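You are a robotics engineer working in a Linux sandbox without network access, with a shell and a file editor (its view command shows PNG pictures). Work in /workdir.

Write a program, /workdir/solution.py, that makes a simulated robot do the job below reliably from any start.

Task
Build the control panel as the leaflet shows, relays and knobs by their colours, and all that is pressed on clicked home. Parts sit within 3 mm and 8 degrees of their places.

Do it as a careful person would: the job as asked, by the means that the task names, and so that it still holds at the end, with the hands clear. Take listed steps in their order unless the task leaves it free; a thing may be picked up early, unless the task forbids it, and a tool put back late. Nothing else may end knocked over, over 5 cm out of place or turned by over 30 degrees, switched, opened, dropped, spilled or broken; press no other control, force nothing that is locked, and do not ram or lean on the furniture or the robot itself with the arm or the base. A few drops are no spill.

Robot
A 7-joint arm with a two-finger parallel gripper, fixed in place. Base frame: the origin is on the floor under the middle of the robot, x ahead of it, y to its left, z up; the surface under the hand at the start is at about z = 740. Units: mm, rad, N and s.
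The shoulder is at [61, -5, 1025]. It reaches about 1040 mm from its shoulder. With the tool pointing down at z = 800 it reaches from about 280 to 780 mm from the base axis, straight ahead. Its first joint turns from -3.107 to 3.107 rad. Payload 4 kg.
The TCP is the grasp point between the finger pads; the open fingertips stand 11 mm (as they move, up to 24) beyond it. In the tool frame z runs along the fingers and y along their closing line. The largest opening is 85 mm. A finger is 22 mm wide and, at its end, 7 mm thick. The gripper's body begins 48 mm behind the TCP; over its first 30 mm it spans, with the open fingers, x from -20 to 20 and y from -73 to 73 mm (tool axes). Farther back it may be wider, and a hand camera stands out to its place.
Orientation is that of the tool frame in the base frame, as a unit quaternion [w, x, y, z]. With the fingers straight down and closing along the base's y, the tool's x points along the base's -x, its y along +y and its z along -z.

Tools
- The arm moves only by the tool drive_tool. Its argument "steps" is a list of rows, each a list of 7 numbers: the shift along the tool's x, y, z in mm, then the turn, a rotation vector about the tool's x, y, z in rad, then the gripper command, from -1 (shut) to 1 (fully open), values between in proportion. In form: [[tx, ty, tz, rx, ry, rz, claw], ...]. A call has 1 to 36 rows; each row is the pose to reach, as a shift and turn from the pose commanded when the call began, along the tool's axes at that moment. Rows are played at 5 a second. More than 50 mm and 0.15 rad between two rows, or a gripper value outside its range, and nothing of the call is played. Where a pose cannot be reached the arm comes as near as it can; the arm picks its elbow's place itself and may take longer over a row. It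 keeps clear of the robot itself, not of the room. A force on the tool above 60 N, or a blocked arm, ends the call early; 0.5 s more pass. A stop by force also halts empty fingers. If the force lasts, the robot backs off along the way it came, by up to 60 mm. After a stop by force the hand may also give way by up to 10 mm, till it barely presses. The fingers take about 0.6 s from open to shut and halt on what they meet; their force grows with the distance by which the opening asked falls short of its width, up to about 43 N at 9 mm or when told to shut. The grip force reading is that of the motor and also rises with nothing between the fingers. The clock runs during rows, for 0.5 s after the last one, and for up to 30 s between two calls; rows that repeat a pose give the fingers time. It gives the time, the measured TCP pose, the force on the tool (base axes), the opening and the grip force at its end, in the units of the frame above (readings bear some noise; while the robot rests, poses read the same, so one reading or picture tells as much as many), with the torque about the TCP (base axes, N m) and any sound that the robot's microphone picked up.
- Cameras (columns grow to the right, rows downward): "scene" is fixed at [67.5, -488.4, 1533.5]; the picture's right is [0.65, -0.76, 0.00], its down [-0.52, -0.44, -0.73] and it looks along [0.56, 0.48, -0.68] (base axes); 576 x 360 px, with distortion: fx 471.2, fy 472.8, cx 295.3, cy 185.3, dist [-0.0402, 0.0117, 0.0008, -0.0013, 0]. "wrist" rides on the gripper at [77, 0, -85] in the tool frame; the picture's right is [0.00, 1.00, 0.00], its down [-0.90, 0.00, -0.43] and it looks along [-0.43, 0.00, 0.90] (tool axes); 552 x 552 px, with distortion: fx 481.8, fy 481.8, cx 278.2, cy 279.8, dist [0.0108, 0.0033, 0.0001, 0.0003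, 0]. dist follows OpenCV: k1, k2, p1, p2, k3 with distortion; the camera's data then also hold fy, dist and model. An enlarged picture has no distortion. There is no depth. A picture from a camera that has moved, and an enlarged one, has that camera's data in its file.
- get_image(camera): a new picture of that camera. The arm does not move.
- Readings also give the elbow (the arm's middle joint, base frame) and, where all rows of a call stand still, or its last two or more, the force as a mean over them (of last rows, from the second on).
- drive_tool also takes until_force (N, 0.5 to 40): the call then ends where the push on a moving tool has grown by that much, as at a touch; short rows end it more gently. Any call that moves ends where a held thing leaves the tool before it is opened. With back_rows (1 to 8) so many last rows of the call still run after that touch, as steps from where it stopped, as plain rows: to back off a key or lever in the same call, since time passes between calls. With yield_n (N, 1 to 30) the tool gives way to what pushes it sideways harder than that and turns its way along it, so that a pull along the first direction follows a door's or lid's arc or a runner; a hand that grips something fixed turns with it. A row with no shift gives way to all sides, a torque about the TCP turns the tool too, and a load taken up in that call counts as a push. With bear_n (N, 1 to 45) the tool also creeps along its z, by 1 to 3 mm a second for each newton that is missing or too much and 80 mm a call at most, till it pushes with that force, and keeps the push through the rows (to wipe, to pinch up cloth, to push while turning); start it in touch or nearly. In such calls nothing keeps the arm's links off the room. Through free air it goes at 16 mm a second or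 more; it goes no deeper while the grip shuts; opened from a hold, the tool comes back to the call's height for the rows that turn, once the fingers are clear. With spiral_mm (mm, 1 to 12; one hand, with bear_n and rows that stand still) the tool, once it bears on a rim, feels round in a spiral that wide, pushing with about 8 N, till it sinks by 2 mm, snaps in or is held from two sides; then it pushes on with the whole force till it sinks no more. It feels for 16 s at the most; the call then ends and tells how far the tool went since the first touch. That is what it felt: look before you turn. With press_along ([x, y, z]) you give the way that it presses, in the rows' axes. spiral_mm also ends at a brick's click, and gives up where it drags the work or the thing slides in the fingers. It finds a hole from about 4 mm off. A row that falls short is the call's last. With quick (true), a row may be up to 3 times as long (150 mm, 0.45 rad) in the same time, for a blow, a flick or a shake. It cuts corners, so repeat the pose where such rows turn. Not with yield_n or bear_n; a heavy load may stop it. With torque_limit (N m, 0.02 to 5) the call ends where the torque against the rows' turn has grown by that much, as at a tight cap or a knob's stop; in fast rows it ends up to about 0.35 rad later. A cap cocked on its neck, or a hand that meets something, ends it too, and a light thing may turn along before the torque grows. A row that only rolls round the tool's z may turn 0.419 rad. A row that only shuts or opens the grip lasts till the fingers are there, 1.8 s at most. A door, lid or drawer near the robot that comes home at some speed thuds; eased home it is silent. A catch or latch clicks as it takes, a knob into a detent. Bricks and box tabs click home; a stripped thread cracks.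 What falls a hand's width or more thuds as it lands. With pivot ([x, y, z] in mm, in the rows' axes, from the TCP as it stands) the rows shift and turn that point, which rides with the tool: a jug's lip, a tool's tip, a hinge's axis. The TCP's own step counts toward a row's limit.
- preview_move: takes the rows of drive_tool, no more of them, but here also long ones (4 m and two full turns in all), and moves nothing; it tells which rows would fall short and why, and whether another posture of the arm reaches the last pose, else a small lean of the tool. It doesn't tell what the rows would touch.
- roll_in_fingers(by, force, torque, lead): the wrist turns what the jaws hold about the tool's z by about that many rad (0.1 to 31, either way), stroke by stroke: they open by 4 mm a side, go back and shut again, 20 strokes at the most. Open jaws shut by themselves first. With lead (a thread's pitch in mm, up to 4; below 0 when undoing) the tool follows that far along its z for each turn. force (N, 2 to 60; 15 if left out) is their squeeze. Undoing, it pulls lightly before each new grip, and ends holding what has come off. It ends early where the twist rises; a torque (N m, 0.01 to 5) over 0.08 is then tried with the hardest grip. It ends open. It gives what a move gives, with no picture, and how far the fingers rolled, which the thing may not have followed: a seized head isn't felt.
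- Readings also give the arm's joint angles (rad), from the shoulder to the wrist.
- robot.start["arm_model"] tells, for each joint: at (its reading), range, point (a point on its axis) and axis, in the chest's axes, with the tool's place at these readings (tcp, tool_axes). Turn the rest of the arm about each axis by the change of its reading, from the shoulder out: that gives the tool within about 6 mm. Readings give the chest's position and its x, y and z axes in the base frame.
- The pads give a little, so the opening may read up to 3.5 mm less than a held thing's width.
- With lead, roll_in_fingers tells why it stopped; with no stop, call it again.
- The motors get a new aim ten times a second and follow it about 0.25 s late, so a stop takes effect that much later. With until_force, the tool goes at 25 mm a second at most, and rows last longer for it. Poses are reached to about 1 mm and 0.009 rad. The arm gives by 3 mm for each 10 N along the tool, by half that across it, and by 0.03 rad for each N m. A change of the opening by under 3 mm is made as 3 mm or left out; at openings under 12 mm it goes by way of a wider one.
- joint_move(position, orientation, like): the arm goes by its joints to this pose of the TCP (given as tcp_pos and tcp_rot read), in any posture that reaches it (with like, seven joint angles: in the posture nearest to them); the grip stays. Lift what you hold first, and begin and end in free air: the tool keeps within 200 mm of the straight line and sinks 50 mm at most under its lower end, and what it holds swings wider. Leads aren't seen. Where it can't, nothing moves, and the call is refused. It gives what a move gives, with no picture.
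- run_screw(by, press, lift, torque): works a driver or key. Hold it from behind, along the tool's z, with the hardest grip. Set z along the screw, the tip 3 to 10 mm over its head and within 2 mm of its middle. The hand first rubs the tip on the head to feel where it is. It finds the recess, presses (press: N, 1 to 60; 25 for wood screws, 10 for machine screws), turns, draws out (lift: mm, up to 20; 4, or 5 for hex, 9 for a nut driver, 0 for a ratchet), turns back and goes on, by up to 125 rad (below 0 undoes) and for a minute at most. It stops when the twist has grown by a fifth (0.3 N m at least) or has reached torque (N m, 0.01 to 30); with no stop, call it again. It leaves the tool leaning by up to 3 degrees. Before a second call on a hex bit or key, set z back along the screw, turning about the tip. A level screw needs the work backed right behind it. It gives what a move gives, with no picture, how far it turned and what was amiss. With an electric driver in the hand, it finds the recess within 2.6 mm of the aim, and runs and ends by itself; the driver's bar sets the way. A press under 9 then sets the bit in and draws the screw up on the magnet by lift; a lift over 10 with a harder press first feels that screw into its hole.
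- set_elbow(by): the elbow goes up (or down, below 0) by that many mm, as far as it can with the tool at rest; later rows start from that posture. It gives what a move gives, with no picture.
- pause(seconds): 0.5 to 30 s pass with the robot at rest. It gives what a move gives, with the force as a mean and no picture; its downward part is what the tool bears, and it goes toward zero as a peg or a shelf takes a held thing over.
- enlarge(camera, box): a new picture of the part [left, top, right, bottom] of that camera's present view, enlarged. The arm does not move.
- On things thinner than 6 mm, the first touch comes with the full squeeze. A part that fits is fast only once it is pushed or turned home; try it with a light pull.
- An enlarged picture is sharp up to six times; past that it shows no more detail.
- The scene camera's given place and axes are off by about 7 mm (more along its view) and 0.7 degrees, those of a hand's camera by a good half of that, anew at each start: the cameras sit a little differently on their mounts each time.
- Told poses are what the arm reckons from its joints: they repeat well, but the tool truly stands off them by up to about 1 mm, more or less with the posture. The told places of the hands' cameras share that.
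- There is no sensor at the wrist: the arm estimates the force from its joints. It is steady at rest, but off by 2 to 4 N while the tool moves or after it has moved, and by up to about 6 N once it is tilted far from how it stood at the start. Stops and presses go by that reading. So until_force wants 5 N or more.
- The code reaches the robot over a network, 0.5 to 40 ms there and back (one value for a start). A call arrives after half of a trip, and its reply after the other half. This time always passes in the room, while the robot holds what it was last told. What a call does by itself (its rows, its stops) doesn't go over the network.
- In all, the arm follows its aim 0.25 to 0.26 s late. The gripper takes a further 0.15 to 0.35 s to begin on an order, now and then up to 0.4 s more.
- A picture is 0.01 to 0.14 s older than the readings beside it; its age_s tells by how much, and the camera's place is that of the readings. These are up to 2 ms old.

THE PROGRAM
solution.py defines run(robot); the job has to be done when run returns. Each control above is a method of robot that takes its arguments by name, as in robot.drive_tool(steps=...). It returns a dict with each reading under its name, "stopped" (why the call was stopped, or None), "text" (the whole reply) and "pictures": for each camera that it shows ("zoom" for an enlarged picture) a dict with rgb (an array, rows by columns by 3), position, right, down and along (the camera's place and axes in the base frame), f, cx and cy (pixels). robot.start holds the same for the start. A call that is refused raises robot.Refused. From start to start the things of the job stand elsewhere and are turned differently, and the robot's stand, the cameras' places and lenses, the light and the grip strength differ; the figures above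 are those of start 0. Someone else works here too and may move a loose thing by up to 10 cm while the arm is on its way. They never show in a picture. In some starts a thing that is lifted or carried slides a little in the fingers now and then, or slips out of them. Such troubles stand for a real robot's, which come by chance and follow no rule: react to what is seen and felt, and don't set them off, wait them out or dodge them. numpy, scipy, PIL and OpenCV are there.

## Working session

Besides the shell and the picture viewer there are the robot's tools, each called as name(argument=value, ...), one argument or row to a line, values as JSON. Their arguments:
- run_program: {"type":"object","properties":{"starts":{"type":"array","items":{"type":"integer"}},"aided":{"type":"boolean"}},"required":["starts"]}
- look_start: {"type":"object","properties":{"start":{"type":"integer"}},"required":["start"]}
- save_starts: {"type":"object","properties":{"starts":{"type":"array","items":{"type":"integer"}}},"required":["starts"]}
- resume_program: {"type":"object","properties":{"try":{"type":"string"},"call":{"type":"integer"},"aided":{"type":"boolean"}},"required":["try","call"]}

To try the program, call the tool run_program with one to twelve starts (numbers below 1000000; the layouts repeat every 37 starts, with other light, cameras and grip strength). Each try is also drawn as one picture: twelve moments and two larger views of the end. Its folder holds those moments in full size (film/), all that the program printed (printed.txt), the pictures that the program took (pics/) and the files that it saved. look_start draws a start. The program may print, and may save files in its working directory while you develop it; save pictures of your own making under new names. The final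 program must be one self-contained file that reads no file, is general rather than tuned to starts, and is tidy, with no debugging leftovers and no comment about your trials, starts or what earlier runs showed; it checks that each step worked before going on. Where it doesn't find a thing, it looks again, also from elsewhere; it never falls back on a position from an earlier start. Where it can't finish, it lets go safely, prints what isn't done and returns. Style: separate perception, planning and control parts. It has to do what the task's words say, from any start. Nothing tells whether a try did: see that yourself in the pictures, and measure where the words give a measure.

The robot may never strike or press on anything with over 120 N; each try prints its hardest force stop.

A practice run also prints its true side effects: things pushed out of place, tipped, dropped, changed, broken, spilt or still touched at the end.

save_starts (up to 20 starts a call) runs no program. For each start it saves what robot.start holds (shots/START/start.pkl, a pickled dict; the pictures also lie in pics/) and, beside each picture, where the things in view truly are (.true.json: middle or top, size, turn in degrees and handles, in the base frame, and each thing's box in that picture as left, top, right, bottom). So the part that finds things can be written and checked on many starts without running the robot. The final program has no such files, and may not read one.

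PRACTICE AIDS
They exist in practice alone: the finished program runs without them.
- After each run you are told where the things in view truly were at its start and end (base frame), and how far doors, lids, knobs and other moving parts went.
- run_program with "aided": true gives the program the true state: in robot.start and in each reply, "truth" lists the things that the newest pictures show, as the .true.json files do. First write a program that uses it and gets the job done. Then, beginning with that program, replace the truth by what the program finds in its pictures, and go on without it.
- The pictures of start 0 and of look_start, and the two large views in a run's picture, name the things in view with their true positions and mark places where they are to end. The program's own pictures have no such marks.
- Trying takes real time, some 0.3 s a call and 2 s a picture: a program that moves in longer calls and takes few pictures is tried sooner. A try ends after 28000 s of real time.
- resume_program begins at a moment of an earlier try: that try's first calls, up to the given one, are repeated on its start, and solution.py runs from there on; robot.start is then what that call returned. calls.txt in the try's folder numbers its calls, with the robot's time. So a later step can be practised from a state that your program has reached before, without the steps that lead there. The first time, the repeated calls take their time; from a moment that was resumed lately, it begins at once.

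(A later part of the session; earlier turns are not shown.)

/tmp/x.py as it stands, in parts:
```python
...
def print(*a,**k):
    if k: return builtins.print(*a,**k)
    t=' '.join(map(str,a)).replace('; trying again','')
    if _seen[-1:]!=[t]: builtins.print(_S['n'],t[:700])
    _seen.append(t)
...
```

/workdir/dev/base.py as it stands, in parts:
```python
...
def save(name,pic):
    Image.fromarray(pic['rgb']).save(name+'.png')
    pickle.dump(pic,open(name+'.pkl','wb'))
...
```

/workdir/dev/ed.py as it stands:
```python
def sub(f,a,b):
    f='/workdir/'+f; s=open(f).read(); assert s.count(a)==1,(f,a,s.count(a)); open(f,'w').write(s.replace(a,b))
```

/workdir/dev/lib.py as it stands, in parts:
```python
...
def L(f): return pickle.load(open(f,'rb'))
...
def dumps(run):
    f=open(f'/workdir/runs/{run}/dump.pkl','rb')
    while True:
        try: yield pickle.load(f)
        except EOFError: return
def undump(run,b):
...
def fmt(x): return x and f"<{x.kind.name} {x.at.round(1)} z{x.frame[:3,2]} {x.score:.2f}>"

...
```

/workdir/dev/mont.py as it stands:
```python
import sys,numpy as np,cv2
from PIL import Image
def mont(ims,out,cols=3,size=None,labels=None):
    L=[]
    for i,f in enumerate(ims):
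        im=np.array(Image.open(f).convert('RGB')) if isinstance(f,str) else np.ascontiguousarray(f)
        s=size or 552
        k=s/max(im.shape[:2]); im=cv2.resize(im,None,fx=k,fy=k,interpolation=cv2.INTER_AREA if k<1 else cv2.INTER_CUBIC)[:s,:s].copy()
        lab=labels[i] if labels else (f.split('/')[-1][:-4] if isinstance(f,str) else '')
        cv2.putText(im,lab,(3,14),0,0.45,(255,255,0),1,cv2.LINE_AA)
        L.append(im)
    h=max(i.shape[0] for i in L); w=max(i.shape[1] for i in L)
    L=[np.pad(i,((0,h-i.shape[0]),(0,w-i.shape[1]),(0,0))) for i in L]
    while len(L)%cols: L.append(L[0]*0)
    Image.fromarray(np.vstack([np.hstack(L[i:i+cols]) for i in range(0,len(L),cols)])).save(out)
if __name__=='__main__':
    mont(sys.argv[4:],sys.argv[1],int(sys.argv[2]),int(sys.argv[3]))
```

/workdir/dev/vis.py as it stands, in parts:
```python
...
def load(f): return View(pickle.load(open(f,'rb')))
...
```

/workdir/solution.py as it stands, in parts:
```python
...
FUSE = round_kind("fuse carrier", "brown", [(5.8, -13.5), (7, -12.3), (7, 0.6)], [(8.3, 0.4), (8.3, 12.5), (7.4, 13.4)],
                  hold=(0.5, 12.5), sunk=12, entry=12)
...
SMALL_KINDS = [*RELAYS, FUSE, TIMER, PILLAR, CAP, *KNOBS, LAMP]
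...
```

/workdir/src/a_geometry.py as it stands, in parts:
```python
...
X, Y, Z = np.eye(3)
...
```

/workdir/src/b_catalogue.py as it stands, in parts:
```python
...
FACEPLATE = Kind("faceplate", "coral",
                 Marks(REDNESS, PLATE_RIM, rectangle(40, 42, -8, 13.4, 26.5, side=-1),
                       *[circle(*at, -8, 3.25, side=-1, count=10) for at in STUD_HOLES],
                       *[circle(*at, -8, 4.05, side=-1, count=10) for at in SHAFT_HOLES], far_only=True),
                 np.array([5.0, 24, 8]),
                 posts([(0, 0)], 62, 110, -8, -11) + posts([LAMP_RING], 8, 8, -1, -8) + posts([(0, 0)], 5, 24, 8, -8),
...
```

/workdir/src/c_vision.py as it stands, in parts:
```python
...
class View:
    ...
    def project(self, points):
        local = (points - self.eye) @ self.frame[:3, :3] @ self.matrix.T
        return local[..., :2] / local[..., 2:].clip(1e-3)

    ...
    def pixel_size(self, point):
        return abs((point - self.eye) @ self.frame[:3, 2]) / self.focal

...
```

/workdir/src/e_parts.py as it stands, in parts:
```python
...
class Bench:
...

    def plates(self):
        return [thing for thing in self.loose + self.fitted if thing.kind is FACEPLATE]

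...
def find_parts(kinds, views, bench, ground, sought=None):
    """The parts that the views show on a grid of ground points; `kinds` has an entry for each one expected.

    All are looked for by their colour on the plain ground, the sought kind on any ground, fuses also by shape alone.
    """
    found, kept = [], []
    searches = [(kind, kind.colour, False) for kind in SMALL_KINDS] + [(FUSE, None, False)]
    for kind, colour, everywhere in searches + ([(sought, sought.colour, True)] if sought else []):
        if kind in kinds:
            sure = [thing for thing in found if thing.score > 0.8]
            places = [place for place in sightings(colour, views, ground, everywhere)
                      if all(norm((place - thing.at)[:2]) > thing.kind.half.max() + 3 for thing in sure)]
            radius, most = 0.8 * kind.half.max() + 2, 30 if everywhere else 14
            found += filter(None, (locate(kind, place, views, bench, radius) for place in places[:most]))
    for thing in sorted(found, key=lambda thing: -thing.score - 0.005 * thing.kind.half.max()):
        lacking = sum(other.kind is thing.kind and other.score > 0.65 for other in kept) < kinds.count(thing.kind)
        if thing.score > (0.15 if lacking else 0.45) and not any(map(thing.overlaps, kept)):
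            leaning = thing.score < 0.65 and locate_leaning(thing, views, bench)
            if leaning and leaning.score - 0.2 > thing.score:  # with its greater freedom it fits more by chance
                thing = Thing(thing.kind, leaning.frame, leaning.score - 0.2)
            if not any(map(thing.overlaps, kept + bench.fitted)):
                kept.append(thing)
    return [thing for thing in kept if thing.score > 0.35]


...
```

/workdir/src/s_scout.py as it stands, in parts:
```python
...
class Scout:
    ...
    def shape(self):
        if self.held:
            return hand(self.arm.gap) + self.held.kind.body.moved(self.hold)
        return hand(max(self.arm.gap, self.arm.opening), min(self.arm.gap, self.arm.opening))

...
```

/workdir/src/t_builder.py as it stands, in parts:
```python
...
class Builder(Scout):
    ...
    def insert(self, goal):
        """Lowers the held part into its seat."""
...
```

```bash
cd /workdir; for d in runs/035_*; do echo -n "$(grep -c 'heard:.*snap' $d/moves.txt) "; done; echo; grep -B1 -A4 "not where" runs/035_*/log.txt | cut -c10-220; cat > /tmp/w.py <<'E'
import sys,os; sys.path.insert(0,'dev'); exec(open('dev/lib.py').read())
rows=[]
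for d in sorted(glob.glob('runs/03[345]_*')):
    R=os.path.basename(d); L=open(d+'/log.txt').read().split('\n')
    ks=[int(re.search(r'#(\d+)',L[i-1])[1]) for i,l in enumerate(L) if 'fit_part () -> None' in l][:4]
    for n,name,b in dumps(R):
        if n in ks and name=='follow_up':
            (t,v),_=undump(R,b); c=v.project(t.at+5*Z); h=22/v.pixel_size(t.at); k=110/(2*h)
            rows.append(cv2.warpAffine(cv2.GaussianBlur(v.rgb,(0,0),1),np.array([[k,0,55-k*c[0]],[0,k,55-k*c[1]]]),(110,110)))
        if n>max(ks): break
Image.fromarray(np.vstack([np.hstack(rows[i:i+16]) for i in range(0,112,16)])).save('/tmp/o.png')
E
python /tmp/w.py
```

```text
15 15 15 15 15 15 15 15 
start128/log.txt-[153 260s] follow_up#43 (<blue relay [660.9 -62.7 763.5] z[-0.  0.  1.] 0.89>) -> <blue relay [661.1 -62.2 763.5] z[-0.  0.  1.] 0.01> 0.0s
start128/log.txt:[153 260s] take () RAISES Trouble('the blue relay is not where it was seen')
start128/log.txt-[157 267s] find_parts#44 () -> () 0.1s
start128/log.txt-[157 267s] measure#45 (blue relay [660.9 -62.7 763.5]) -> None 0.2s
start128/log.txt-[157 267s] inspect (<blue relay [660.9 -62.7 763.5] z[-0.  0.  1.] 0.89>) -> False 0.4s
start128/log.txt-[173 286s] find_faceplate#46 () -> <faceplate [642.3 379.5 770.7] z[0.01 0.   1.  ] 0.99> 0.2s

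start83/log.txt-[728 1125s] follow_up#190 (<white knob [ 490.1 -356.3  756.8] z[0.02 0.02 1.  ] 0.79>) -> <white knob [ 490.1 -356.3  756.8] z[0.02 0.02 1.  ] 0.00> 0.0s
start83/log.txt:[728 1125s] take () RAISES Trouble('the white knob is not where it was seen')
start83/log.txt-[732 1132s] find_parts#191 () -> (<white knob [ 473.8 -299.   757.5] z[0. 0. 1.] 0.76>) 0.4s
start83/log.txt-[732 1132s] measure#192 (white knob [ 473.8 -299.   757.5]) -> <white knob [ 473.8 -299.1  757.5] z[0. 0. 1.] 0.82> 0.1s
start83/log.txt-[732 1132s] inspect (<white knob [ 490.1 -356.3  756.8] z[0.02 0.02 1.  ] 0.79>) -> True 0.6s
start83/log.txt-[732 1132s] next_move#193 () -> <move 0/0 w23+12 c1.6 hold[ 0.   0.  20.3] to[539.9  10.8 812.5] up1 fits=True> 0.2s
```

View /tmp/o.png

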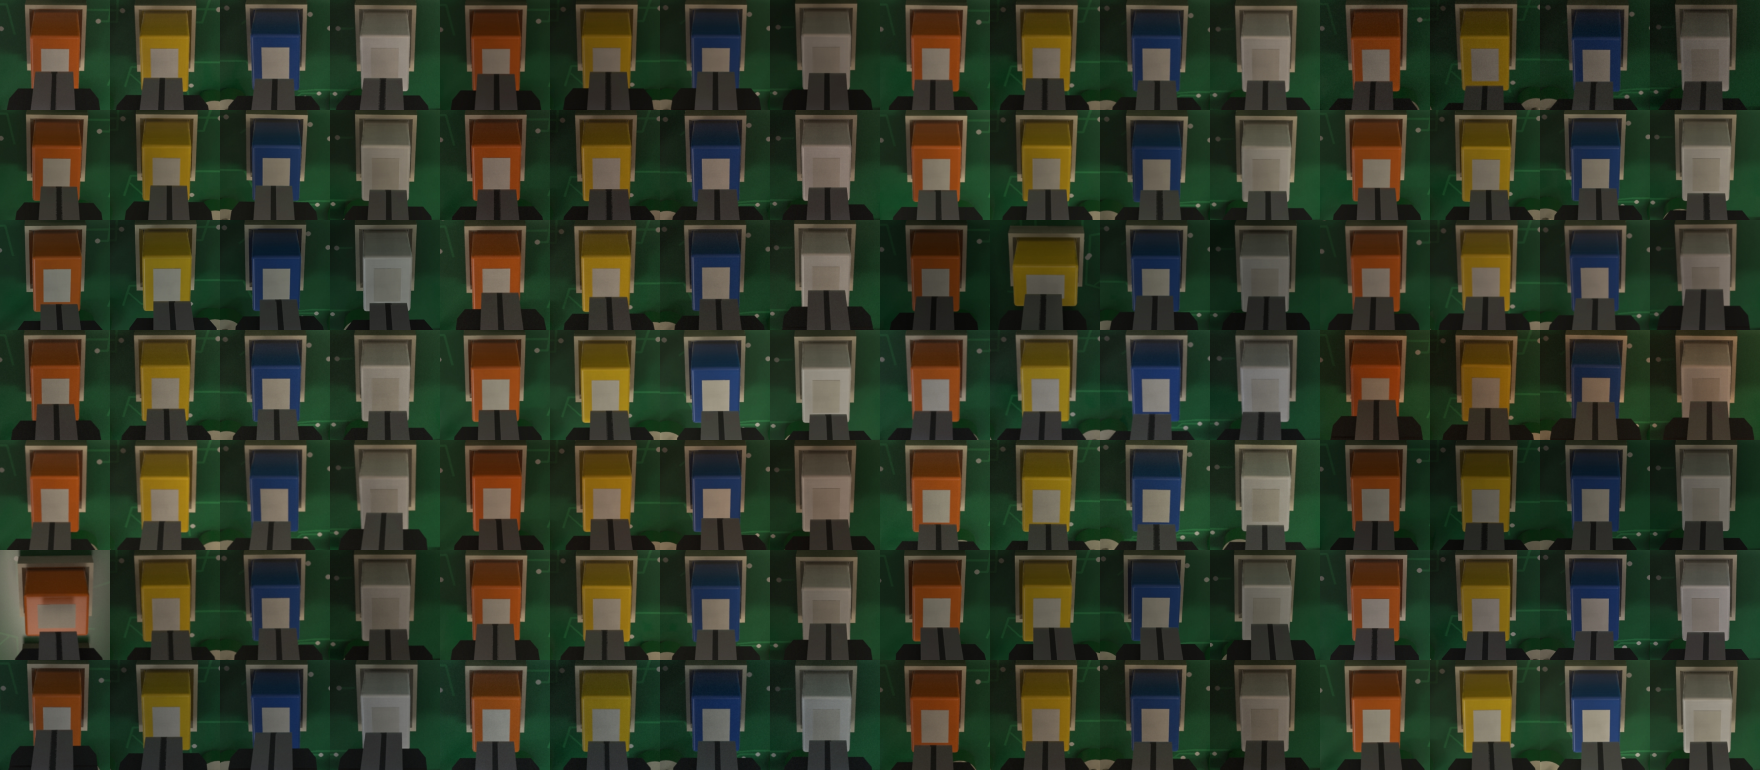

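```bash
cd /workdir && cat > /tmp/s.py <<'E'
import sys,os; sys.path.insert(0,'dev'); exec(open('dev/lib.py').read())
R='035_start129'
for n,name,b in dumps(R):
    if name=='find_parts': break
a,k=undump(R,b); print(len(a),k)
t=time.time(); r=find_parts(*a[:4],FACEPLATE); print(time.time()-t,len(r),[fmt(x) for x in r if x.kind is FACEPLATE])
t=time.time(); r=find_parts(*a[:4],None); print(time.time()-t,len(r))
E
python /tmp/s.py; grep -n "loose.remove" src/*.py
```

```text
5 {}
38.671465158462524 22 ['<faceplate [590.7 236.8 875. ] z[-0.99 -0.01 -0.14] 0.41>']
18.9961941242218 21
src/s_scout.py:173:                self.bench.loose.remove(thing)
src/t_builder.py:125:        self.bench.loose.remove(thing)
src/t_builder.py:137:                    self.bench.loose.remove(other)
```

```bash
cd /workdir && cat > /tmp/e.py <<'E'
import sys; sys.path.insert(0,'dev')
from ed import sub
sub('src/e_parts.py', '''    searches = [(kind, kind.colour, False) for kind in SMALL_KINDS] + [(FUSE, None, False)]
    for kind, colour, everywhere in searches + ([(sought, sought.colour, True)] if sought else []):
''', '''    searches = [(kind, kind.colour, False) for kind in SMALL_KINDS] + [(FUSE, None, False)]
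    searches += [(kind, kind.colour, True) for kind in SMALL_KINDS if kind is sought]
    for kind, colour, everywhere in searches:
''')
sub('src/e_parts.py', '''    def plates(self):
''', '''    def strike_off(self, thing):
        self.loose = [other for other in self.loose if other is not thing]

    def plates(self):
''')
E
python /tmp/e.py; sed -i 's/self.bench.loose.remove(/self.bench.strike_off(/' src/*.py; grep -n "strike_off" src/*.py; python /tmp/s.py
./build.sh final; python dev/lint.py; cat build.sh; grep -n "open(\|pickle\|print(\|truth\|start [0-9]" solution.py; awk 'length>120' solution.py | wc -l; python -c "
import ast,re
s=open('/workdir/solution.py').read(); ast.parse(s)
print(len(s.split('\n')), len(re.findall(r'\n\n\n\n',s)))
for m in re.finditer(r'(\n+)# =====.*\n# (.*)',s): print(len(m[1]),m[2])
"
```

```text
src/e_parts.py:37:    def strike_off(self, thing):
src/s_scout.py:173:                self.bench.strike_off(thing)
src/t_builder.py:125:        self.bench.strike_off(thing)
src/t_builder.py:137:                    self.bench.strike_off(other)
5 {}
19.886253833770752 21 []
19.15866446495056 21
1770 solution.py
unused ['run']
undefined {'ConvexHull', 'np', 're', 'itertools', 'refusal', 'cKDTree', 'Rotation', 'cv2', 'trouble', 'least_squares', 'dataclass'}
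#!/bin/sh
cd /workdir; cat src/[a-y]_*.py > solution.py
[ "$1" = final ] || cat dev/debug.py >> solution.py
[ -n "$2" ] && cat "$2" >> solution.py
python -m py_compile solution.py && wc -l solution.py
1744:                print(f"{kind.name}: {trouble}; trying again")
1754:                print(f"While drawing back: {trouble}.")
1767:        print("The control panel is built.")
1769:        print(f"Stopped: {trouble}. Not fitted: {', '.join(kind.name for kind, _ in todo)}.")
0
1771 2
2 Geometry
4 Catalogue of the kit
2 Perception: pictures and model fitting
4 Perception: the board, the hand camera's mount and the leaflet
3 Perception: the loose parts
2 Planning: the arm and the hand
3 Planning: views, grips and routes
3 Control: the arm and its camera
3 Control: moving about and looking
3 Control: taking and fitting the parts
```

```bash
cd /workdir && python - <<'E'
import glob
fs=sorted(glob.glob('src/[a-y]_*.py'))
for i,f in enumerate(fs):
    s=open(f).read().strip('\n'); open(f,'w').write(('\n\n' if i else '')+s+'\n')
E
./build.sh final; python -c "
import re
s=open('/workdir/solution.py').read()
print([len(m[1]) for m in re.finditer(r'(\n+)# =====.*\n# (.*)',s)])
import solution"; grep -n "#" solution.py | grep -v "=====" | cut -c1-170; md5sum solution.py; cp solution.py solution_final_candidate.py
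```

```text
1770 solution.py
[2, 3, 3, 3, 3, 3, 3, 3, 3, 3]
17:# Geometry
251:# Catalogue of the kit
252:# A part's frame lies in its middle, with its axes as they are once it is fitted.
253:# The board is fixed on the mat; its frame lies under its middle, with x toward the leaflet.
256:# Each colour, with the table's grey as 1: matt, in glare, and the deepest shade that counts.
280:    half: np.ndarray            # half the extent of what the fingers take
283:    hold: tuple = None          # the heights between which the pads bear on it, if not all of it
284:    sunk: float = 0.0           # how deep it stands in its socket
285:    entry: float = 8.0          # how far above its seat it first meets the socket or stud
286:    tight: bool = False         # whether it has to be pushed all the way in
287:    drop: float = 0.0           # from how high it may be let go of, where it is too short for the fingers
289:    reversible: bool = False    # whether it fits either way up
290:    badge: tuple = None         # what tells its ends apart: on which end (1 or -1), and its half size
322:# The faceplate's frame lies in the middle of its handle.
324:SHAFT_HOLES = [(-42, y) for y in (55, 0, -55)]  # from left to right
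335:PLATE_REST = posts([(0, 65), (0, -65)], 41, 5, -11, -21)  # the strips that it lies on at first
340:RELAY_SOCKETS = [(-6, y) for y in (66, 22, -22, -66)]  # from left to right
352:MAT_HEIGHT = 750.0  # roughly; the pictures tell it exactly
358:# The leaflet's frame lies in the middle of the sheet, with x up the page and y to the left.
361:SHEET_STANCE = pose(turn(-np.pi / 3 * Y), (240, 0, 125.5))  # how it leans behind the board, and about where
375:# Perception: pictures and model fitting
466:FAINT_EDGE = 1.2  # grey levels per pixel
544:# Perception: the board, the hand camera's mount and the leaflet
622:# Perception: the loose parts
786:    colour = None if kind is FUSE and frame[2, 2] < -0.95 else kind.colour  # on its head it shows mostly bare metal
873:            if leaning and leaning.score - 0.2 > thing.score:  # with its greater freedom it fits more by chance
944:# Planning: the arm and the hand
948:DOWN = np.diag([1.0, -1.0, -1.0])  # fingers down, with the camera on the far side
949:SIGHT = 0.33  # the camera's clearest line of sight leans this far from the fingers' direction
1021:# Planning: views, grips and routes
1024:STAND_OFF = 35.0        # the hand comes in and draws back this far along its fingers
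1025:STEEPEST = 1.12         # the hand's largest lean from upright
1026:ROOM = np.array([1, 1, 1, 1, 2, 2, 3, 3, 6, 6, 6, 6])  # what each box of the hand needs round it
1032:    poses: np.ndarray   # the tool in the part's frame
1034:    costs: np.ndarray   # the poorer the hold, the higher
1044:    grip: np.ndarray    # the tool in the part's frame
1047:    goal: np.ndarray    # the part's pose at the end
1093:            sideways = 0 if flat else norm(along[:2])  # a round side rolls out of a shallow grip
1137:        self.spots = None   # where the part in question may be set down, and at what costs
1138:        self.failed = []    # the tool poses of grips that have failed
1243:        if thing.kind.round:  # one that stands on its head need only be tipped so far that it lies down by itself
1298:# Control: the arm and its camera
1301:GIVE = 0.5  # how far the arm gives under a push, for each newton
1395:# Control: moving about and looking
1398:# From where the board is viewed to learn the camera's mount: azimuth, tilt and the wrist's roll.
1411:        self.held = self.hold = None    # the thing in the fingers, and its pose in the tool frame
1524:        views = [BenchView(*shot, bench, self.white) for shot in shots]  # anew, as the faceplate's place is now known
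1572:# Control: taking and fitting the parts
1575:SEATED = 3.0    # a part that stops within this height of its seat has gone in
1576:EMPTY = 4.0     # shut fingers with a smaller gap hold nothing
1582:    origin = None  # where the held part was taken
1666:            for _ in range(4):  # on its way in, a push from the side may stop it early
e75aba1090da517f77c27131d80a4fbb  solution.py
```

run_program(
  starts=[27,28,29,30,31,32,33,34,35,36],
)

```text
start 27: the program ran to its end; ended at 1219 s after 824 calls; force stops 0; side effects: none; picture: runs/036_start27/film.png
truly, at the start (base frame, mm): spacer pillar middle [478.0, 202.0, 767.0], turned -97.0 degrees; spacer pillar middle [480.0, 494.0, 767.0], turned -139.0 degrees; spacer pillar middle [685.0, 204.0, 767.0], turned 91.0 degrees; spacer pillar middle [412.0, 381.0, 767.0], turned -102.0 degrees; faceplate middle [643.0, 379.0, 769.0], turned -90.0 degrees; blue relay middle [729.0, -15.0, 754.0], turned 3.0 degrees; orange relay middle [676.0, -134.0, 759.0], turned 24.0 degrees; white relay middle [661.0, -175.0, 763.0], turned -90.0 degrees; yellow relay middle [672.0, -223.0, 759.0], turned -57.0 degrees; fuse carrier middle [701.0, -46.0, 758.0], turned -58.0 degrees; fuse carrier middle [473.0, -209.0, 758.0], turned 178.0 degrees; timer module middle [409.0, -156.0, 762.0], turned 143.0 degrees; retaining cap middle [435.0, 152.0, 757.0], turned -66.0 degrees; retaining cap middle [504.0, 386.0, 757.0], turned -21.0 degrees; retaining cap middle [496.0, 422.0, 757.0], turned -51.0 degrees; retaining cap middle [373.0, 473.0, 747.0], turned 124.0 degrees
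truly, at the end (base frame, mm): spacer pillar middle [534.0, 12.0, 785.0], turned -127.0 degrees; spacer pillar middle [629.0, 203.0, 785.0], turned 176.0 degrees; spacer pillar middle [534.0, 203.0, 785.0], turned 87.0 degrees; faceplate middle [582.0, 108.0, 811.0], turned -90.0 degrees; timer module middle [622.0, 150.0, 786.0], turned -90.0 degrees; retaining cap middle [630.0, 12.0, 813.0], turned -83.0 degrees; retaining cap middle [534.0, 203.0, 813.0], turned -36.0 degrees; retaining cap middle [630.0, 204.0, 813.0], turned -98.0 degrees; retaining cap middle [534.0, 11.0, 813.0], turned 124.0 degrees; teal knob middle [540.0, 107.0, 814.0], turned -2.0 degrees; purple knob middle [540.0, 52.0, 814.0], turned -15.0 degrees; white knob middle [540.0, 162.0, 814.0], turned 164.0 degrees; pilot lamp lens middle [582.0, 12.0, 815.0], turned 132.0 degrees; panel chassis middle [582.0, 108.0, 783.0], turned -90.0 degrees; control panel board middle [551.0, 107.0, 750.0], turned -90.0 degrees; panel leaflet middle [846.0, 107.0, 873.0], turned -90.0 degrees
The control panel is built.

start 28: the program ran to its end; ended at 1415 s after 909 calls; force stops 0; side effects: none; picture: runs/036_start28/film.png
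truly, at the start (base frame, mm): spacer pillar middle [452.0, 70.0, 767.0], turned 88.0 degrees; spacer pillar middle [452.0, 362.0, 767.0], turned -162.0 degrees; spacer pillar middle [377.0, 351.0, 757.0], turned -22.0 degrees; spacer pillar middle [603.0, 415.0, 757.0], turned 37.0 degrees; faceplate middle [643.0, 279.0, 769.0], turned -90.0 degrees; blue relay middle [686.0, -124.0, 759.0], turned 24.0 degrees; orange relay middle [588.0, -212.0, 759.0], turned 48.0 degrees; white relay middle [655.0, -319.0, 759.0], turned -175.0 degrees; yellow relay middle [692.0, -354.0, 759.0], turned 139.0 degrees; fuse carrier middle [377.0, 19.0, 753.0], turned 167.0 degrees; fuse carrier middle [469.0, -233.0, 758.0], turned 95.0 degrees; timer module middle [600.0, -280.0, 762.0], turned 47.0 degrees; retaining cap middle [481.0, 137.0, 757.0], turned 154.0 degrees; retaining cap middle [420.0, 175.0, 757.0], turned -114.0 degrees; retaining cap middle [467.0, 181.0, 757.0], turned -126.0 degrees; retaining cap middle [389.0, 303.0, 757.0], turned 69.0 degrees
truly, at the end (base frame, mm): spacer pillar middle [630.0, 103.0, 785.0], turned 154.0 degrees; spacer pillar middle [535.0, -88.0, 785.0], turned -25.0 degrees; spacer pillar middle [534.0, 103.0, 785.0], turned -19.0 degrees; faceplate middle [582.0, 7.0, 811.0], turned -90.0 degrees; timer module middle [622.0, 49.0, 786.0], turned -90.0 degrees; retaining cap middle [630.0, -89.0, 813.0], turned 139.0 degrees; retaining cap middle [534.0, 103.0, 813.0], turned -129.0 degrees; retaining cap middle [534.0, -89.0, 813.0], turned -171.0 degrees; retaining cap middle [630.0, 103.0, 813.0], turned 40.0 degrees; teal knob middle [540.0, 7.0, 814.0], turned 118.0 degrees; purple knob middle [540.0, -48.0, 814.0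], turned 171.0 degrees; white knob middle [540.0, 62.0, 814.0], turned -110.0 degrees; pilot lamp lens middle [582.0, -89.0, 815.0], turned -34.0 degrees; panel chassis middle [582.0, 7.0, 783.0], turned -90.0 degrees; control panel board middle [551.0, 7.0, 750.0], turned -90.0 degrees; panel leaflet middle [836.0, -8.0, 873.0], turned -91.0 degrees
white knob: the white knob is not where it was seen; trying again
The control panel is built.

start 29: the program ran to its end; ended at 1384 s after 915 calls; force stops 1, the hardest at 60 N; side effects: none; picture: runs/036_start29/film.png
truly, at the start (base frame, mm): spacer pillar middle [452.0, 156.0, 767.0], turned -58.0 degrees; spacer pillar middle [398.0, 217.0, 767.0], turned 52.0 degrees; spacer pillar middle [573.0, 426.0, 757.0], turned 6.0 degrees; spacer pillar middle [683.0, 47.0, 767.0], turned -1.0 degrees; faceplate middle [643.0, 279.0, 769.0], turned -90.0 degrees; blue relay middle [705.0, -167.0, 759.0], turned -10.0 degrees; orange relay middle [607.0, -199.0, 759.0], turned 7.0 degrees; white relay middle [602.0, -253.0, 759.0], turned 36.0 degrees; yellow relay middle [603.0, -365.0, 759.0], turned -89.0 degrees; fuse carrier middle [666.0, -170.0, 758.0], turned 154.0 degrees; fuse carrier middle [435.0, -276.0, 758.0], turned -118.0 degrees; timer module middle [559.0, -334.0, 762.0], turned 82.0 degrees; retaining cap middle [514.0, 146.0, 757.0], turned -175.0 degrees; retaining cap middle [537.0, 255.0, 757.0], turned -59.0 degrees; retaining cap middle [375.0, 372.0, 747.0], turned -134.0 degrees; retaining cap middle [454.0, 375.0, 757.0], turned 94.0 degrees
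truly, at the end (base frame, mm): spacer pillar middle [534.0, 103.0, 785.0], turned -56.0 degrees; spacer pillar middle [630.0, 103.0, 785.0], turned -39.0 degrees; faceplate middle [582.0, 8.0, 811.0], turned -90.0 degrees; timer module middle [622.0, 49.0, 786.0], turned 90.0 degrees; retaining cap middle [534.0, -89.0, 813.0], turned -153.0 degrees; retaining cap middle [630.0, -89.0, 813.0], turned -88.0 degrees; retaining cap middle [534.0, 103.0, 813.0], turned -134.0 degrees; retaining cap middle [630.0, 103.0, 813.0], turned 65.0 degrees; teal knob middle [540.0, 7.0, 814.0], turned -33.0 degrees; purple knob middle [540.0, -48.0, 814.0], turned 49.0 degrees; white knob middle [540.0, 62.0, 814.0], turned -25.0 degrees; pilot lamp lens middle [582.0, -88.0, 815.0], turned -37.0 degrees; panel chassis middle [582.0, 7.0, 783.0], turned -90.0 degrees; control panel board middle [551.0, 7.0, 750.0], turned -90.0 degrees; panel leaflet middle [839.0, 21.0, 873.0], turned -91.0 degrees
spacer pillar: stopped in row 13: the held thing left the tool; the commanded pose is now the measured one; trying again
The control panel is built.

start 30: the program ran to its end; ended at 1352 s after 906 calls; force stops 1, the hardest at 60 N; side effects: none; picture: runs/036_start30/film.png
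truly, at the start (base frame, mm): spacer pillar middle [577.0, 237.0, 767.0], turned -75.0 degrees; spacer pillar middle [526.0, 254.0, 767.0], turned 93.0 degrees; spacer pillar middle [549.0, 349.0, 767.0], turned 107.0 degrees; spacer pillar middle [659.0, 525.0, 757.0], turned 153.0 degrees; faceplate middle [743.0, 379.0, 769.0], turned -90.0 degrees; blue relay middle [694.0, -40.0, 759.0], turned -22.0 degrees; orange relay middle [761.0, -119.0, 763.0], turned -90.0 degrees; white relay middle [692.0, -184.0, 759.0], turned -8.0 degrees; yellow relay middle [762.0, -215.0, 759.0], turned -12.0 degrees; fuse carrier middle [499.0, 127.0, 758.0], turned -56.0 degrees; fuse carrier middle [643.0, -241.0, 758.0], turned -58.0 degrees; timer module middle [582.0, -247.0, 762.0], turned -41.0 degrees; retaining cap middle [807.0, 91.0, 757.0], turned 19.0 degrees; retaining cap middle [493.0, 271.0, 757.0], turned 111.0 degrees; retaining cap middle [468.0, 181.0, 748.0], turned -94.0 degrees; teal knob middle [556.0, -5.0, 759.0], turned 97.0 degrees
truly, at the end (base frame, mm): spacer pillar middle [634.0, 202.0, 785.0], turned 78.0 degrees; spacer pillar middle [729.0, 203.0, 785.0], turned -111.0 degrees; faceplate middle [681.0, 107.0, 811.0], turned -90.0 degrees; timer module middle [722.0, 149.0, 786.0], turned -90.0 degrees; retaining cap middle [730.0, 203.0, 813.0], turned -90.0 degrees; retaining cap middle [634.0, 203.0, 813.0], turned 19.0 degrees; retaining cap middle [730.0, 11.0, 813.0], turned 80.0 degrees; retaining cap middle [634.0, 11.0, 813.0], turned 19.0 degrees; teal knob middle [640.0, 107.0, 814.0], turned 97.0 degrees; purple knob middle [640.0, 52.0, 814.0], turned 73.0 degrees; white knob middle [640.0, 162.0, 814.0], turned -86.0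 degrees; pilot lamp lens middle [682.0, 11.0, 815.0], turned -3.0 degrees; panel chassis middle [682.0, 107.0, 783.0], turned -90.0 degrees; control panel board middle [651.0, 107.0, 750.0], turned -90.0 degrees; panel leaflet middle [946.0, 95.0, 873.0], turned -91.0 degrees
The control panel is built.

start 31: the program ran to its end; ended at 1365 s after 889 calls; force stops 0; side effects: none; picture: runs/036_start31/film.png
truly, at the start (base frame, mm): spacer pillar middle [482.0, 115.0, 767.0], turned 99.0 degrees; spacer pillar middle [670.0, 210.0, 767.0], turned 60.0 degrees; spacer pillar middle [391.0, 190.0, 767.0], turned -40.0 degrees; spacer pillar middle [402.0, 147.0, 767.0], turned 85.0 degrees; faceplate middle [643.0, 379.0, 769.0], turned -90.0 degrees; blue relay middle [600.0, -75.0, 759.0], turned 153.0 degrees; orange relay middle [656.0, -98.0, 759.0], turned -62.0 degrees; white relay middle [642.0, -190.0, 759.0], turned -85.0 degrees; yellow relay middle [697.0, -242.0, 759.0], turned -92.0 degrees; fuse carrier middle [361.0, -160.0, 748.0], turned -159.0 degrees; fuse carrier middle [443.0, -158.0, 758.0], turned 168.0 degrees; timer module middle [474.0, -208.0, 762.0], turned 83.0 degrees; retaining cap middle [490.0, 265.0, 757.0], turned 65.0 degrees; retaining cap middle [367.0, 155.0, 747.0], turned 151.0 degrees; retaining cap middle [480.0, 465.0, 757.0], turned -15.0 degrees; retaining cap middle [538.0, 347.0, 757.0], turned 21.0 degrees
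truly, at the end (base frame, mm): spacer pillar middle [629.0, 204.0, 785.0], turned 29.0 degrees; spacer pillar middle [534.0, 203.0, 785.0], turned -70.0 degrees; faceplate middle [582.0, 107.0, 811.0], turned -90.0 degrees; timer module middle [622.0, 150.0, 786.0], turned -90.0 degrees; retaining cap middle [534.0, 204.0, 813.0], turned 95.0 degrees; retaining cap middle [534.0, 12.0, 813.0], turned 119.0 degrees; retaining cap middle [630.0, 204.0, 813.0], turned -44.0 degrees; retaining cap middle [630.0, 12.0, 813.0], turned -24.0 degrees; teal knob middle [540.0, 108.0, 814.0], turned 111.0 degrees; purple knob middle [540.0, 53.0, 814.0], turned -62.0 degrees; white knob middle [540.0, 163.0, 814.0], turned -44.0 degrees; pilot lamp lens middle [582.0, 11.0, 815.0], turned -126.0 degrees; panel chassis middle [582.0, 108.0, 783.0], turned -90.0 degrees; control panel board middle [551.0, 107.0, 750.0], turned -90.0 degrees; panel leaflet middle [832.0, 89.0, 873.0], turned -91.0 degrees
The control panel is built.

start 32: the program ran to its end; ended at 1334 s after 896 calls; force stops 1, the hardest at 60 N; side effects: none; picture: runs/036_start32/film.png
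truly, at the start (base frame, mm): spacer pillar middle [541.0, 37.0, 767.0], turned -50.0 degrees; spacer pillar middle [458.0, 138.0, 767.0], turned -151.0 degrees; spacer pillar middle [442.0, 281.0, 767.0], turned 86.0 degrees; spacer pillar middle [457.0, 188.0, 767.0], turned -134.0 degrees; faceplate middle [693.0, 329.0, 769.0], turned -90.0 degrees; blue relay middle [651.0, -117.0, 759.0], turned 69.0 degrees; orange relay middle [737.0, -160.0, 759.0], turned 21.0 degrees; white relay middle [729.0, -229.0, 759.0], turned 103.0 degrees; yellow relay middle [736.0, -294.0, 759.0], turned 29.0 degrees; fuse carrier middle [724.0, 106.0, 758.0], turned -89.0 degrees; fuse carrier middle [530.0, -229.0, 758.0], turned -132.0 degrees; timer module middle [553.0, -155.0, 762.0], turned -40.0 degrees; retaining cap middle [534.0, 174.0, 757.0], turned -59.0 degrees; retaining cap middle [475.0, 34.0, 757.0], turned -126.0 degrees; retaining cap middle [506.0, 446.0, 757.0], turned 166.0 degrees; teal knob middle [587.0, -94.0, 759.0], turned -116.0 degrees
truly, at the end (base frame, mm): spacer pillar middle [585.0, -38.0, 785.0], turned -66.0 degrees; spacer pillar middle [680.0, -38.0, 785.0], turned 105.0 degrees; spacer pillar middle [584.0, 153.0, 785.0], turned -148.0 degrees; faceplate middle [632.0, 57.0, 811.0], turned -90.0 degrees; timer module middle [672.0, 100.0, 786.0], turned -90.0 degrees; retaining cap middle [680.0, -38.0, 813.0], turned -73.0 degrees; retaining cap middle [584.0, -39.0, 813.0], turned -125.0 degrees; retaining cap middle [680.0, 154.0, 813.0], turned -4.0 degrees; retaining cap middle [584.0, 153.0, 813.0], turned 136.0 degrees; teal knob middle [590.0, 57.0, 814.0], turned -27.0 degrees; purple knob middle [590.0, 2.0, 814.0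], turned 170.0 degrees; white knob middle [590.0, 112.0, 814.0], turned 120.0 degrees; pilot lamp lens middle [632.0, -39.0, 815.0], turned 167.0 degrees; panel chassis middle [632.0, 57.0, 783.0], turned -90.0 degrees; control panel board middle [601.0, 57.0, 750.0], turned -90.0 degrees; panel leaflet middle [889.0, 32.0, 873.0], turned -89.0 degrees
yellow relay: the yellow relay is not where it was seen; trying again
lamp lens: the fingers have missed the lamp lens; trying again
The control panel is built.

start 33: the program ran to its end; ended at 1343 s after 891 calls; force stops 0; side effects: none; picture: runs/036_start33/film.png
truly, at the start (base frame, mm): spacer pillar middle [539.0, 70.0, 767.0], turned -105.0 degrees; spacer pillar middle [419.0, 458.0, 747.0], turned 81.0 degrees; spacer pillar middle [426.0, 330.0, 757.0], turned -168.0 degrees; spacer pillar middle [466.0, 170.0, 767.0], turned 157.0 degrees; faceplate middle [693.0, 329.0, 769.0], turned -90.0 degrees; blue relay middle [731.0, -71.0, 759.0], turned 60.0 degrees; orange relay middle [750.0, -203.0, 759.0], turned 98.0 degrees; white relay middle [711.0, -225.0, 763.0], turned -90.0 degrees; yellow relay middle [693.0, -303.0, 759.0], turned -111.0 degrees; fuse carrier middle [449.0, -3.0, 758.0], turned 95.0 degrees; fuse carrier middle [672.0, -152.0, 758.0], turned 126.0 degrees; timer module middle [657.0, -244.0, 762.0], turned 121.0 degrees; retaining cap middle [495.0, 70.0, 757.0], turned -95.0 degrees; retaining cap middle [537.0, 304.0, 757.0], turned 32.0 degrees; retaining cap middle [611.0, 469.0, 747.0], turned -64.0 degrees; retaining cap middle [580.0, 278.0, 757.0], turned -24.0 degrees
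truly, at the end (base frame, mm): spacer pillar middle [584.0, 153.0, 785.0], turned -105.0 degrees; spacer pillar middle [679.0, 153.0, 785.0], turned 143.0 degrees; faceplate middle [632.0, 57.0, 811.0], turned -90.0 degrees; timer module middle [672.0, 99.0, 786.0], turned -90.0 degrees; retaining cap middle [584.0, 153.0, 813.0], turned -80.0 degrees; retaining cap middle [680.0, 153.0, 813.0], turned 17.0 degrees; retaining cap middle [584.0, -39.0, 813.0], turned -155.0 degrees; retaining cap middle [680.0, -39.0, 813.0], turned -53.0 degrees; teal knob middle [590.0, 57.0, 814.0], turned -170.0 degrees; purple knob middle [590.0, 2.0, 814.0], turned -27.0 degrees; white knob middle [590.0, 112.0, 814.0], turned -44.0 degrees; pilot lamp lens middle [632.0, -39.0, 815.0], turned -19.0 degrees; panel chassis middle [632.0, 57.0, 783.0], turned -90.0 degrees; control panel board middle [601.0, 57.0, 750.0], turned -90.0 degrees; panel leaflet middle [884.0, 85.0, 873.0], turned -90.0 degrees
The control panel is built.

start 34: the program ran to its end; ended at 1212 s after 830 calls; force stops 0; side effects: none; picture: runs/036_start34/film.png
truly, at the start (base frame, mm): spacer pillar middle [405.0, -23.0, 767.0], turned -112.0 degrees; spacer pillar middle [340.0, 303.0, 767.0], turned -26.0 degrees; spacer pillar middle [381.0, 188.0, 767.0], turned 105.0 degrees; spacer pillar middle [467.0, 289.0, 767.0], turned 24.0 degrees; faceplate middle [593.0, 279.0, 769.0], turned -90.0 degrees; blue relay middle [628.0, -174.0, 759.0], turned -47.0 degrees; orange relay middle [521.0, -199.0, 759.0], turned 86.0 degrees; white relay middle [582.0, -252.0, 759.0], turned -52.0 degrees; yellow relay middle [631.0, -309.0, 759.0], turned -43.0 degrees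; fuse carrier middle [346.0, -68.0, 758.0], turned -63.0 degrees; fuse carrier middle [364.0, -228.0, 758.0], turned 109.0 degrees; timer module middle [534.0, -359.0, 762.0], turned 110.0 degrees; retaining cap middle [388.0, 67.0, 757.0], turned -139.0 degrees; retaining cap middle [619.0, -24.0, 757.0], turned 175.0 degrees; retaining cap middle [405.0, 317.0, 757.0], turned -61.0 degrees; retaining cap middle [464.0, 208.0, 757.0], turned -160.0 degrees
truly, at the end (base frame, mm): spacer pillar middle [485.0, -88.0, 785.0], turned -113.0 degrees; spacer pillar middle [484.0, 103.0, 785.0], turned 89.0 degrees; spacer pillar middle [580.0, 103.0, 785.0], turned -6.0 degrees; faceplate middle [532.0, 7.0, 811.0], turned -90.0 degrees; timer module middle [572.0, 49.0, 786.0], turned 90.0 degrees; retaining cap middle [484.0, -89.0, 813.0], turned -168.0 degrees; retaining cap middle [484.0, 103.0, 813.0], turned -170.0 degrees; retaining cap middle [580.0, 103.0, 813.0], turned -92.0 degrees; retaining cap middle [580.0, -89.0, 813.0], turned 154.0 degrees; teal knob middle [490.0, 7.0, 814.0], turned 137.0 degrees; purple knob middle [490.0, -48.0, 814.0], turned -75.0 degrees; white knob middle [490.0, 62.0, 814.0], turned 40.0 degrees; pilot lamp lens middle [532.0, -89.0, 815.0], turned 84.0 degrees; panel chassis middle [532.0, 7.0, 783.0], turned -90.0 degrees; control panel board middle [501.0, 7.0, 750.0], turned -90.0 degrees; panel leaflet middle [795.0, 14.0, 873.0], turned -90.0 degrees
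The control panel is built.

start 35: the program ran to its end; ended at 1238 s after 827 calls; force stops 0; side effects: none; picture: runs/036_start35/film.png
truly, at the start (base frame, mm): spacer pillar middle [387.0, 127.0, 767.0], turned 77.0 degrees; spacer pillar middle [433.0, 381.0, 767.0], turned 132.0 degrees; spacer pillar middle [357.0, 235.0, 767.0], turned 51.0 degrees; spacer pillar middle [407.0, 319.0, 767.0], turned -156.0 degrees; faceplate middle [543.0, 329.0, 769.0], turned -90.0 degrees; blue relay middle [609.0, -120.0, 759.0], turned -57.0 degrees; orange relay middle [501.0, -171.0, 759.0], turned -67.0 degrees; white relay middle [583.0, -215.0, 759.0], turned -12.0 degrees; yellow relay middle [585.0, -271.0, 759.0], turned 69.0 degrees; fuse carrier middle [309.0, 72.0, 758.0], turned -81.0 degrees; fuse carrier middle [520.0, -286.0, 758.0], turned 25.0 degrees; timer module middle [457.0, -308.0, 762.0], turned 61.0 degrees; retaining cap middle [332.0, 160.0, 757.0], turned 61.0 degrees; retaining cap middle [291.0, 203.0, 757.0], turned -56.0 degrees; retaining cap middle [379.0, 474.0, 747.0], turned -120.0 degrees; retaining cap middle [386.0, 268.0, 757.0], turned -14.0 degrees
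truly, at the end (base frame, mm): spacer pillar middle [434.0, 153.0, 785.0], turned 79.0 degrees; spacer pillar middle [530.0, 153.0, 785.0], turned 87.0 degrees; spacer pillar middle [435.0, -39.0, 785.0], turned 144.0 degrees; faceplate middle [482.0, 57.0, 811.0], turned -90.0 degrees; timer module middle [522.0, 99.0, 786.0], turned -90.0 degrees; retaining cap middle [434.0, 153.0, 813.0], turned 57.0 degrees; retaining cap middle [434.0, -39.0, 813.0], turned -117.0 degrees; retaining cap middle [530.0, -39.0, 813.0], turned 153.0 degrees; retaining cap middle [530.0, 153.0, 813.0], turned -29.0 degrees; teal knob middle [440.0, 57.0, 814.0], turned 15.0 degrees; purple knob middle [440.0, 2.0, 814.0], turned -25.0 degrees; white knob middle [440.0, 112.0, 814.0], turned 32.0 degrees; pilot lamp lens middle [482.0, -39.0, 815.0], turned -123.0 degrees; panel chassis middle [482.0, 57.0, 783.0], turned -90.0 degrees; control panel board middle [451.0, 57.0, 750.0], turned -90.0 degrees; panel leaflet middle [746.0, 53.0, 873.0], turned -89.0 degrees
The control panel is built.

start 36: the program ran to its end; ended at 1234 s after 842 calls; force stops 0; side effects: none; picture: runs/036_start36/film.png
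truly, at the start (base frame, mm): spacer pillar middle [469.0, 183.0, 767.0], turned -41.0 degrees; spacer pillar middle [687.0, 179.0, 767.0], turned -109.0 degrees; spacer pillar middle [425.0, 412.0, 767.0], turned 17.0 degrees; spacer pillar middle [378.0, 390.0, 757.0], turned 113.0 degrees; faceplate middle [643.0, 379.0, 769.0], turned -90.0 degrees; blue relay middle [706.0, -64.0, 759.0], turned -11.0 degrees; orange relay middle [661.0, -119.0, 763.0], turned -90.0 degrees; white relay middle [701.0, -152.0, 759.0], turned -180.0 degrees; yellow relay middle [649.0, -217.0, 759.0], turned 52.0 degrees; fuse carrier middle [388.0, 64.0, 758.0], turned -128.0 degrees; fuse carrier middle [398.0, -132.0, 758.0], turned -154.0 degrees; timer module middle [534.0, -263.0, 762.0], turned -60.0 degrees; retaining cap middle [556.0, 251.0, 757.0], turned 170.0 degrees; retaining cap middle [522.0, 405.0, 757.0], turned 65.0 degrees; retaining cap middle [546.0, 319.0, 757.0], turned 138.0 degrees; retaining cap middle [527.0, 476.0, 757.0], turned -175.0 degrees
truly, at the end (base frame, mm): spacer pillar middle [535.0, 203.0, 785.0], turned -57.0 degrees; faceplate middle [582.0, 107.0, 811.0], turned -90.0 degrees; timer module middle [622.0, 149.0, 786.0], turned -90.0 degrees; retaining cap middle [534.0, 203.0, 813.0], turned 92.0 degrees; retaining cap middle [534.0, 11.0, 813.0], turned 34.0 degrees; retaining cap middle [630.0, 203.0, 813.0], turned 123.0 degrees; retaining cap middle [630.0, 11.0, 813.0], turned 141.0 degrees; teal knob middle [540.0, 107.0, 814.0], turned -6.0 degrees; purple knob middle [540.0, 52.0, 814.0], turned -161.0 degrees; white knob middle [540.0, 162.0, 814.0], turned 167.0 degrees; pilot lamp lens middle [582.0, 11.0, 815.0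], turned -20.0 degrees; panel chassis middle [582.0, 107.0, 783.0], turned -90.0 degrees; control panel board middle [551.0, 107.0, 750.0], turned -90.0 degrees; panel leaflet middle [846.0, 92.0, 873.0], turned -90.0 degrees
faceplate: stopped in row 4: the held thing left the tool; the commanded pose is now the measured one; trying again
The control panel is built.
```

```bash
cd /workdir; ls runs/036_start29; ls runs/036_start29/pics | wc -l; ls runs/036_start29/pics | sed -n '1,6p;$p'; head -3 runs/036_start29/calls.txt | cut -c1-200; grep -n -i "stop\|snap" runs/036_start29/calls.txt | cut -c1-160 | head -5; cat runs/036_start29/pics/$(ls runs/036_start29/pics | grep json | tail -1)
```

```text
calls.txt
film
film.png
pics
printed.txt
solution.py
458
000_scene.json
000_scene.png
000_wrist.json
000_wrist.png
004_wrist.json
004_wrist.png
971_zoom.png
1 8.3 s joint_move
2 10.2 s drive_tool
3 10.3 s get_image
{"position": [659.0, -92.8, 958.3], "right": [-0.0529, -0.9986, -0.0009], "down": [-0.901, 0.0474, 0.4313], "along": [-0.4306, 0.0236, -0.9022], "f": 1118.2, "cx": 274.1, "cy": 215.2, "age_s": 0.032}
```

```bash
cd /workdir && cat > /tmp/m.py <<'E'
import glob,cv2,numpy as np,json
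A=[];B=[];T=[]
C={27:(582,108),28:(582,7),29:(582,7),30:(682,107),31:(582,108),32:(632,57),33:(632,57),34:(532,7),35:(482,57),36:(582,107)}
def top(f,c,z,hx,hy,k):
    j=json.load(open(f[:-3]+'json')); im=cv2.imread(f)
    xs=c[0]+hx-np.arange(int(2*hx*k))/k; ys=c[1]+hy-np.arange(int(2*hy*k))/k
    P=np.stack([*np.meshgrid(xs,ys,indexing='ij'),np.full((len(xs),len(ys)),z)],-1)-j['position']
    L=P@np.array([j['right'],j['down'],j['along']]).T
    m=(L[...,:2]/L[...,2:]*j['f']+[j['cx'],j['cy']]).astype(np.float32)
    return cv2.remap(im,m,None,cv2.INTER_CUBIC)
for s,c in C.items():
    fs=sorted(glob.glob(f'runs/036_start{s}/pics/*_wrist.png'),key=lambda f:int(f.split('/')[-1].split('_')[0]))
    g=[]
    for f in fs:
        t=top(f,c,768,57,107,1).astype(float); g.append(((t[...,1]>1.3*t[...,2])&(t[...,1]>1.2*t[...,0])).mean())
    f=[f for f,x in zip(fs,g) if x>0.33][-1]; im=cv2.resize(cv2.imread(f),(380,380),interpolation=cv2.INTER_AREA)
    cv2.putText(im,f"{s} #{f.split('/')[-1][:3]}",(5,20),0,.6,(0,255,255),2); A.append(im)
    e=cv2.imread(sorted(glob.glob(f'runs/036_start{s}/film/*.png'))[-1]); j=json.load(open(f'runs/036_start{s}/pics/000_scene.json'))
    L=(np.array([*c,790])-j['position'])@np.array([j['right'],j['down'],j['along']]).T; u=((L[:2]/L[2]*j['f']+[j['cx'],j['cy']])*e.shape[1]/576).astype(int); h=int(60*e.shape[1]/576)
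    B.append(cv2.resize(e[u[1]-h*3//4:u[1]+h*3//4,u[0]-h:u[0]+h],(380,285),interpolation=cv2.INTER_CUBIC))
    ts=[top(f,(c[0]+40,c[1]+42),804,22,38,5) for f in fs[-8:]]
    red=lambda t:((t[90:130,100:280,2]>1.8*t[90:130,100:280,1].astype(float))&(t[90:130,100:280,2]>60)).sum()*(t.min(2)>0).mean()**8
    T.append(max(ts,key=red))
cv2.imwrite('/tmp/o.png',np.vstack([np.hstack(X[i:i+5]) for i in (0,5) for X in (A,B,T)]))
E
python /tmp/m.py
```

```text
(no output)
```

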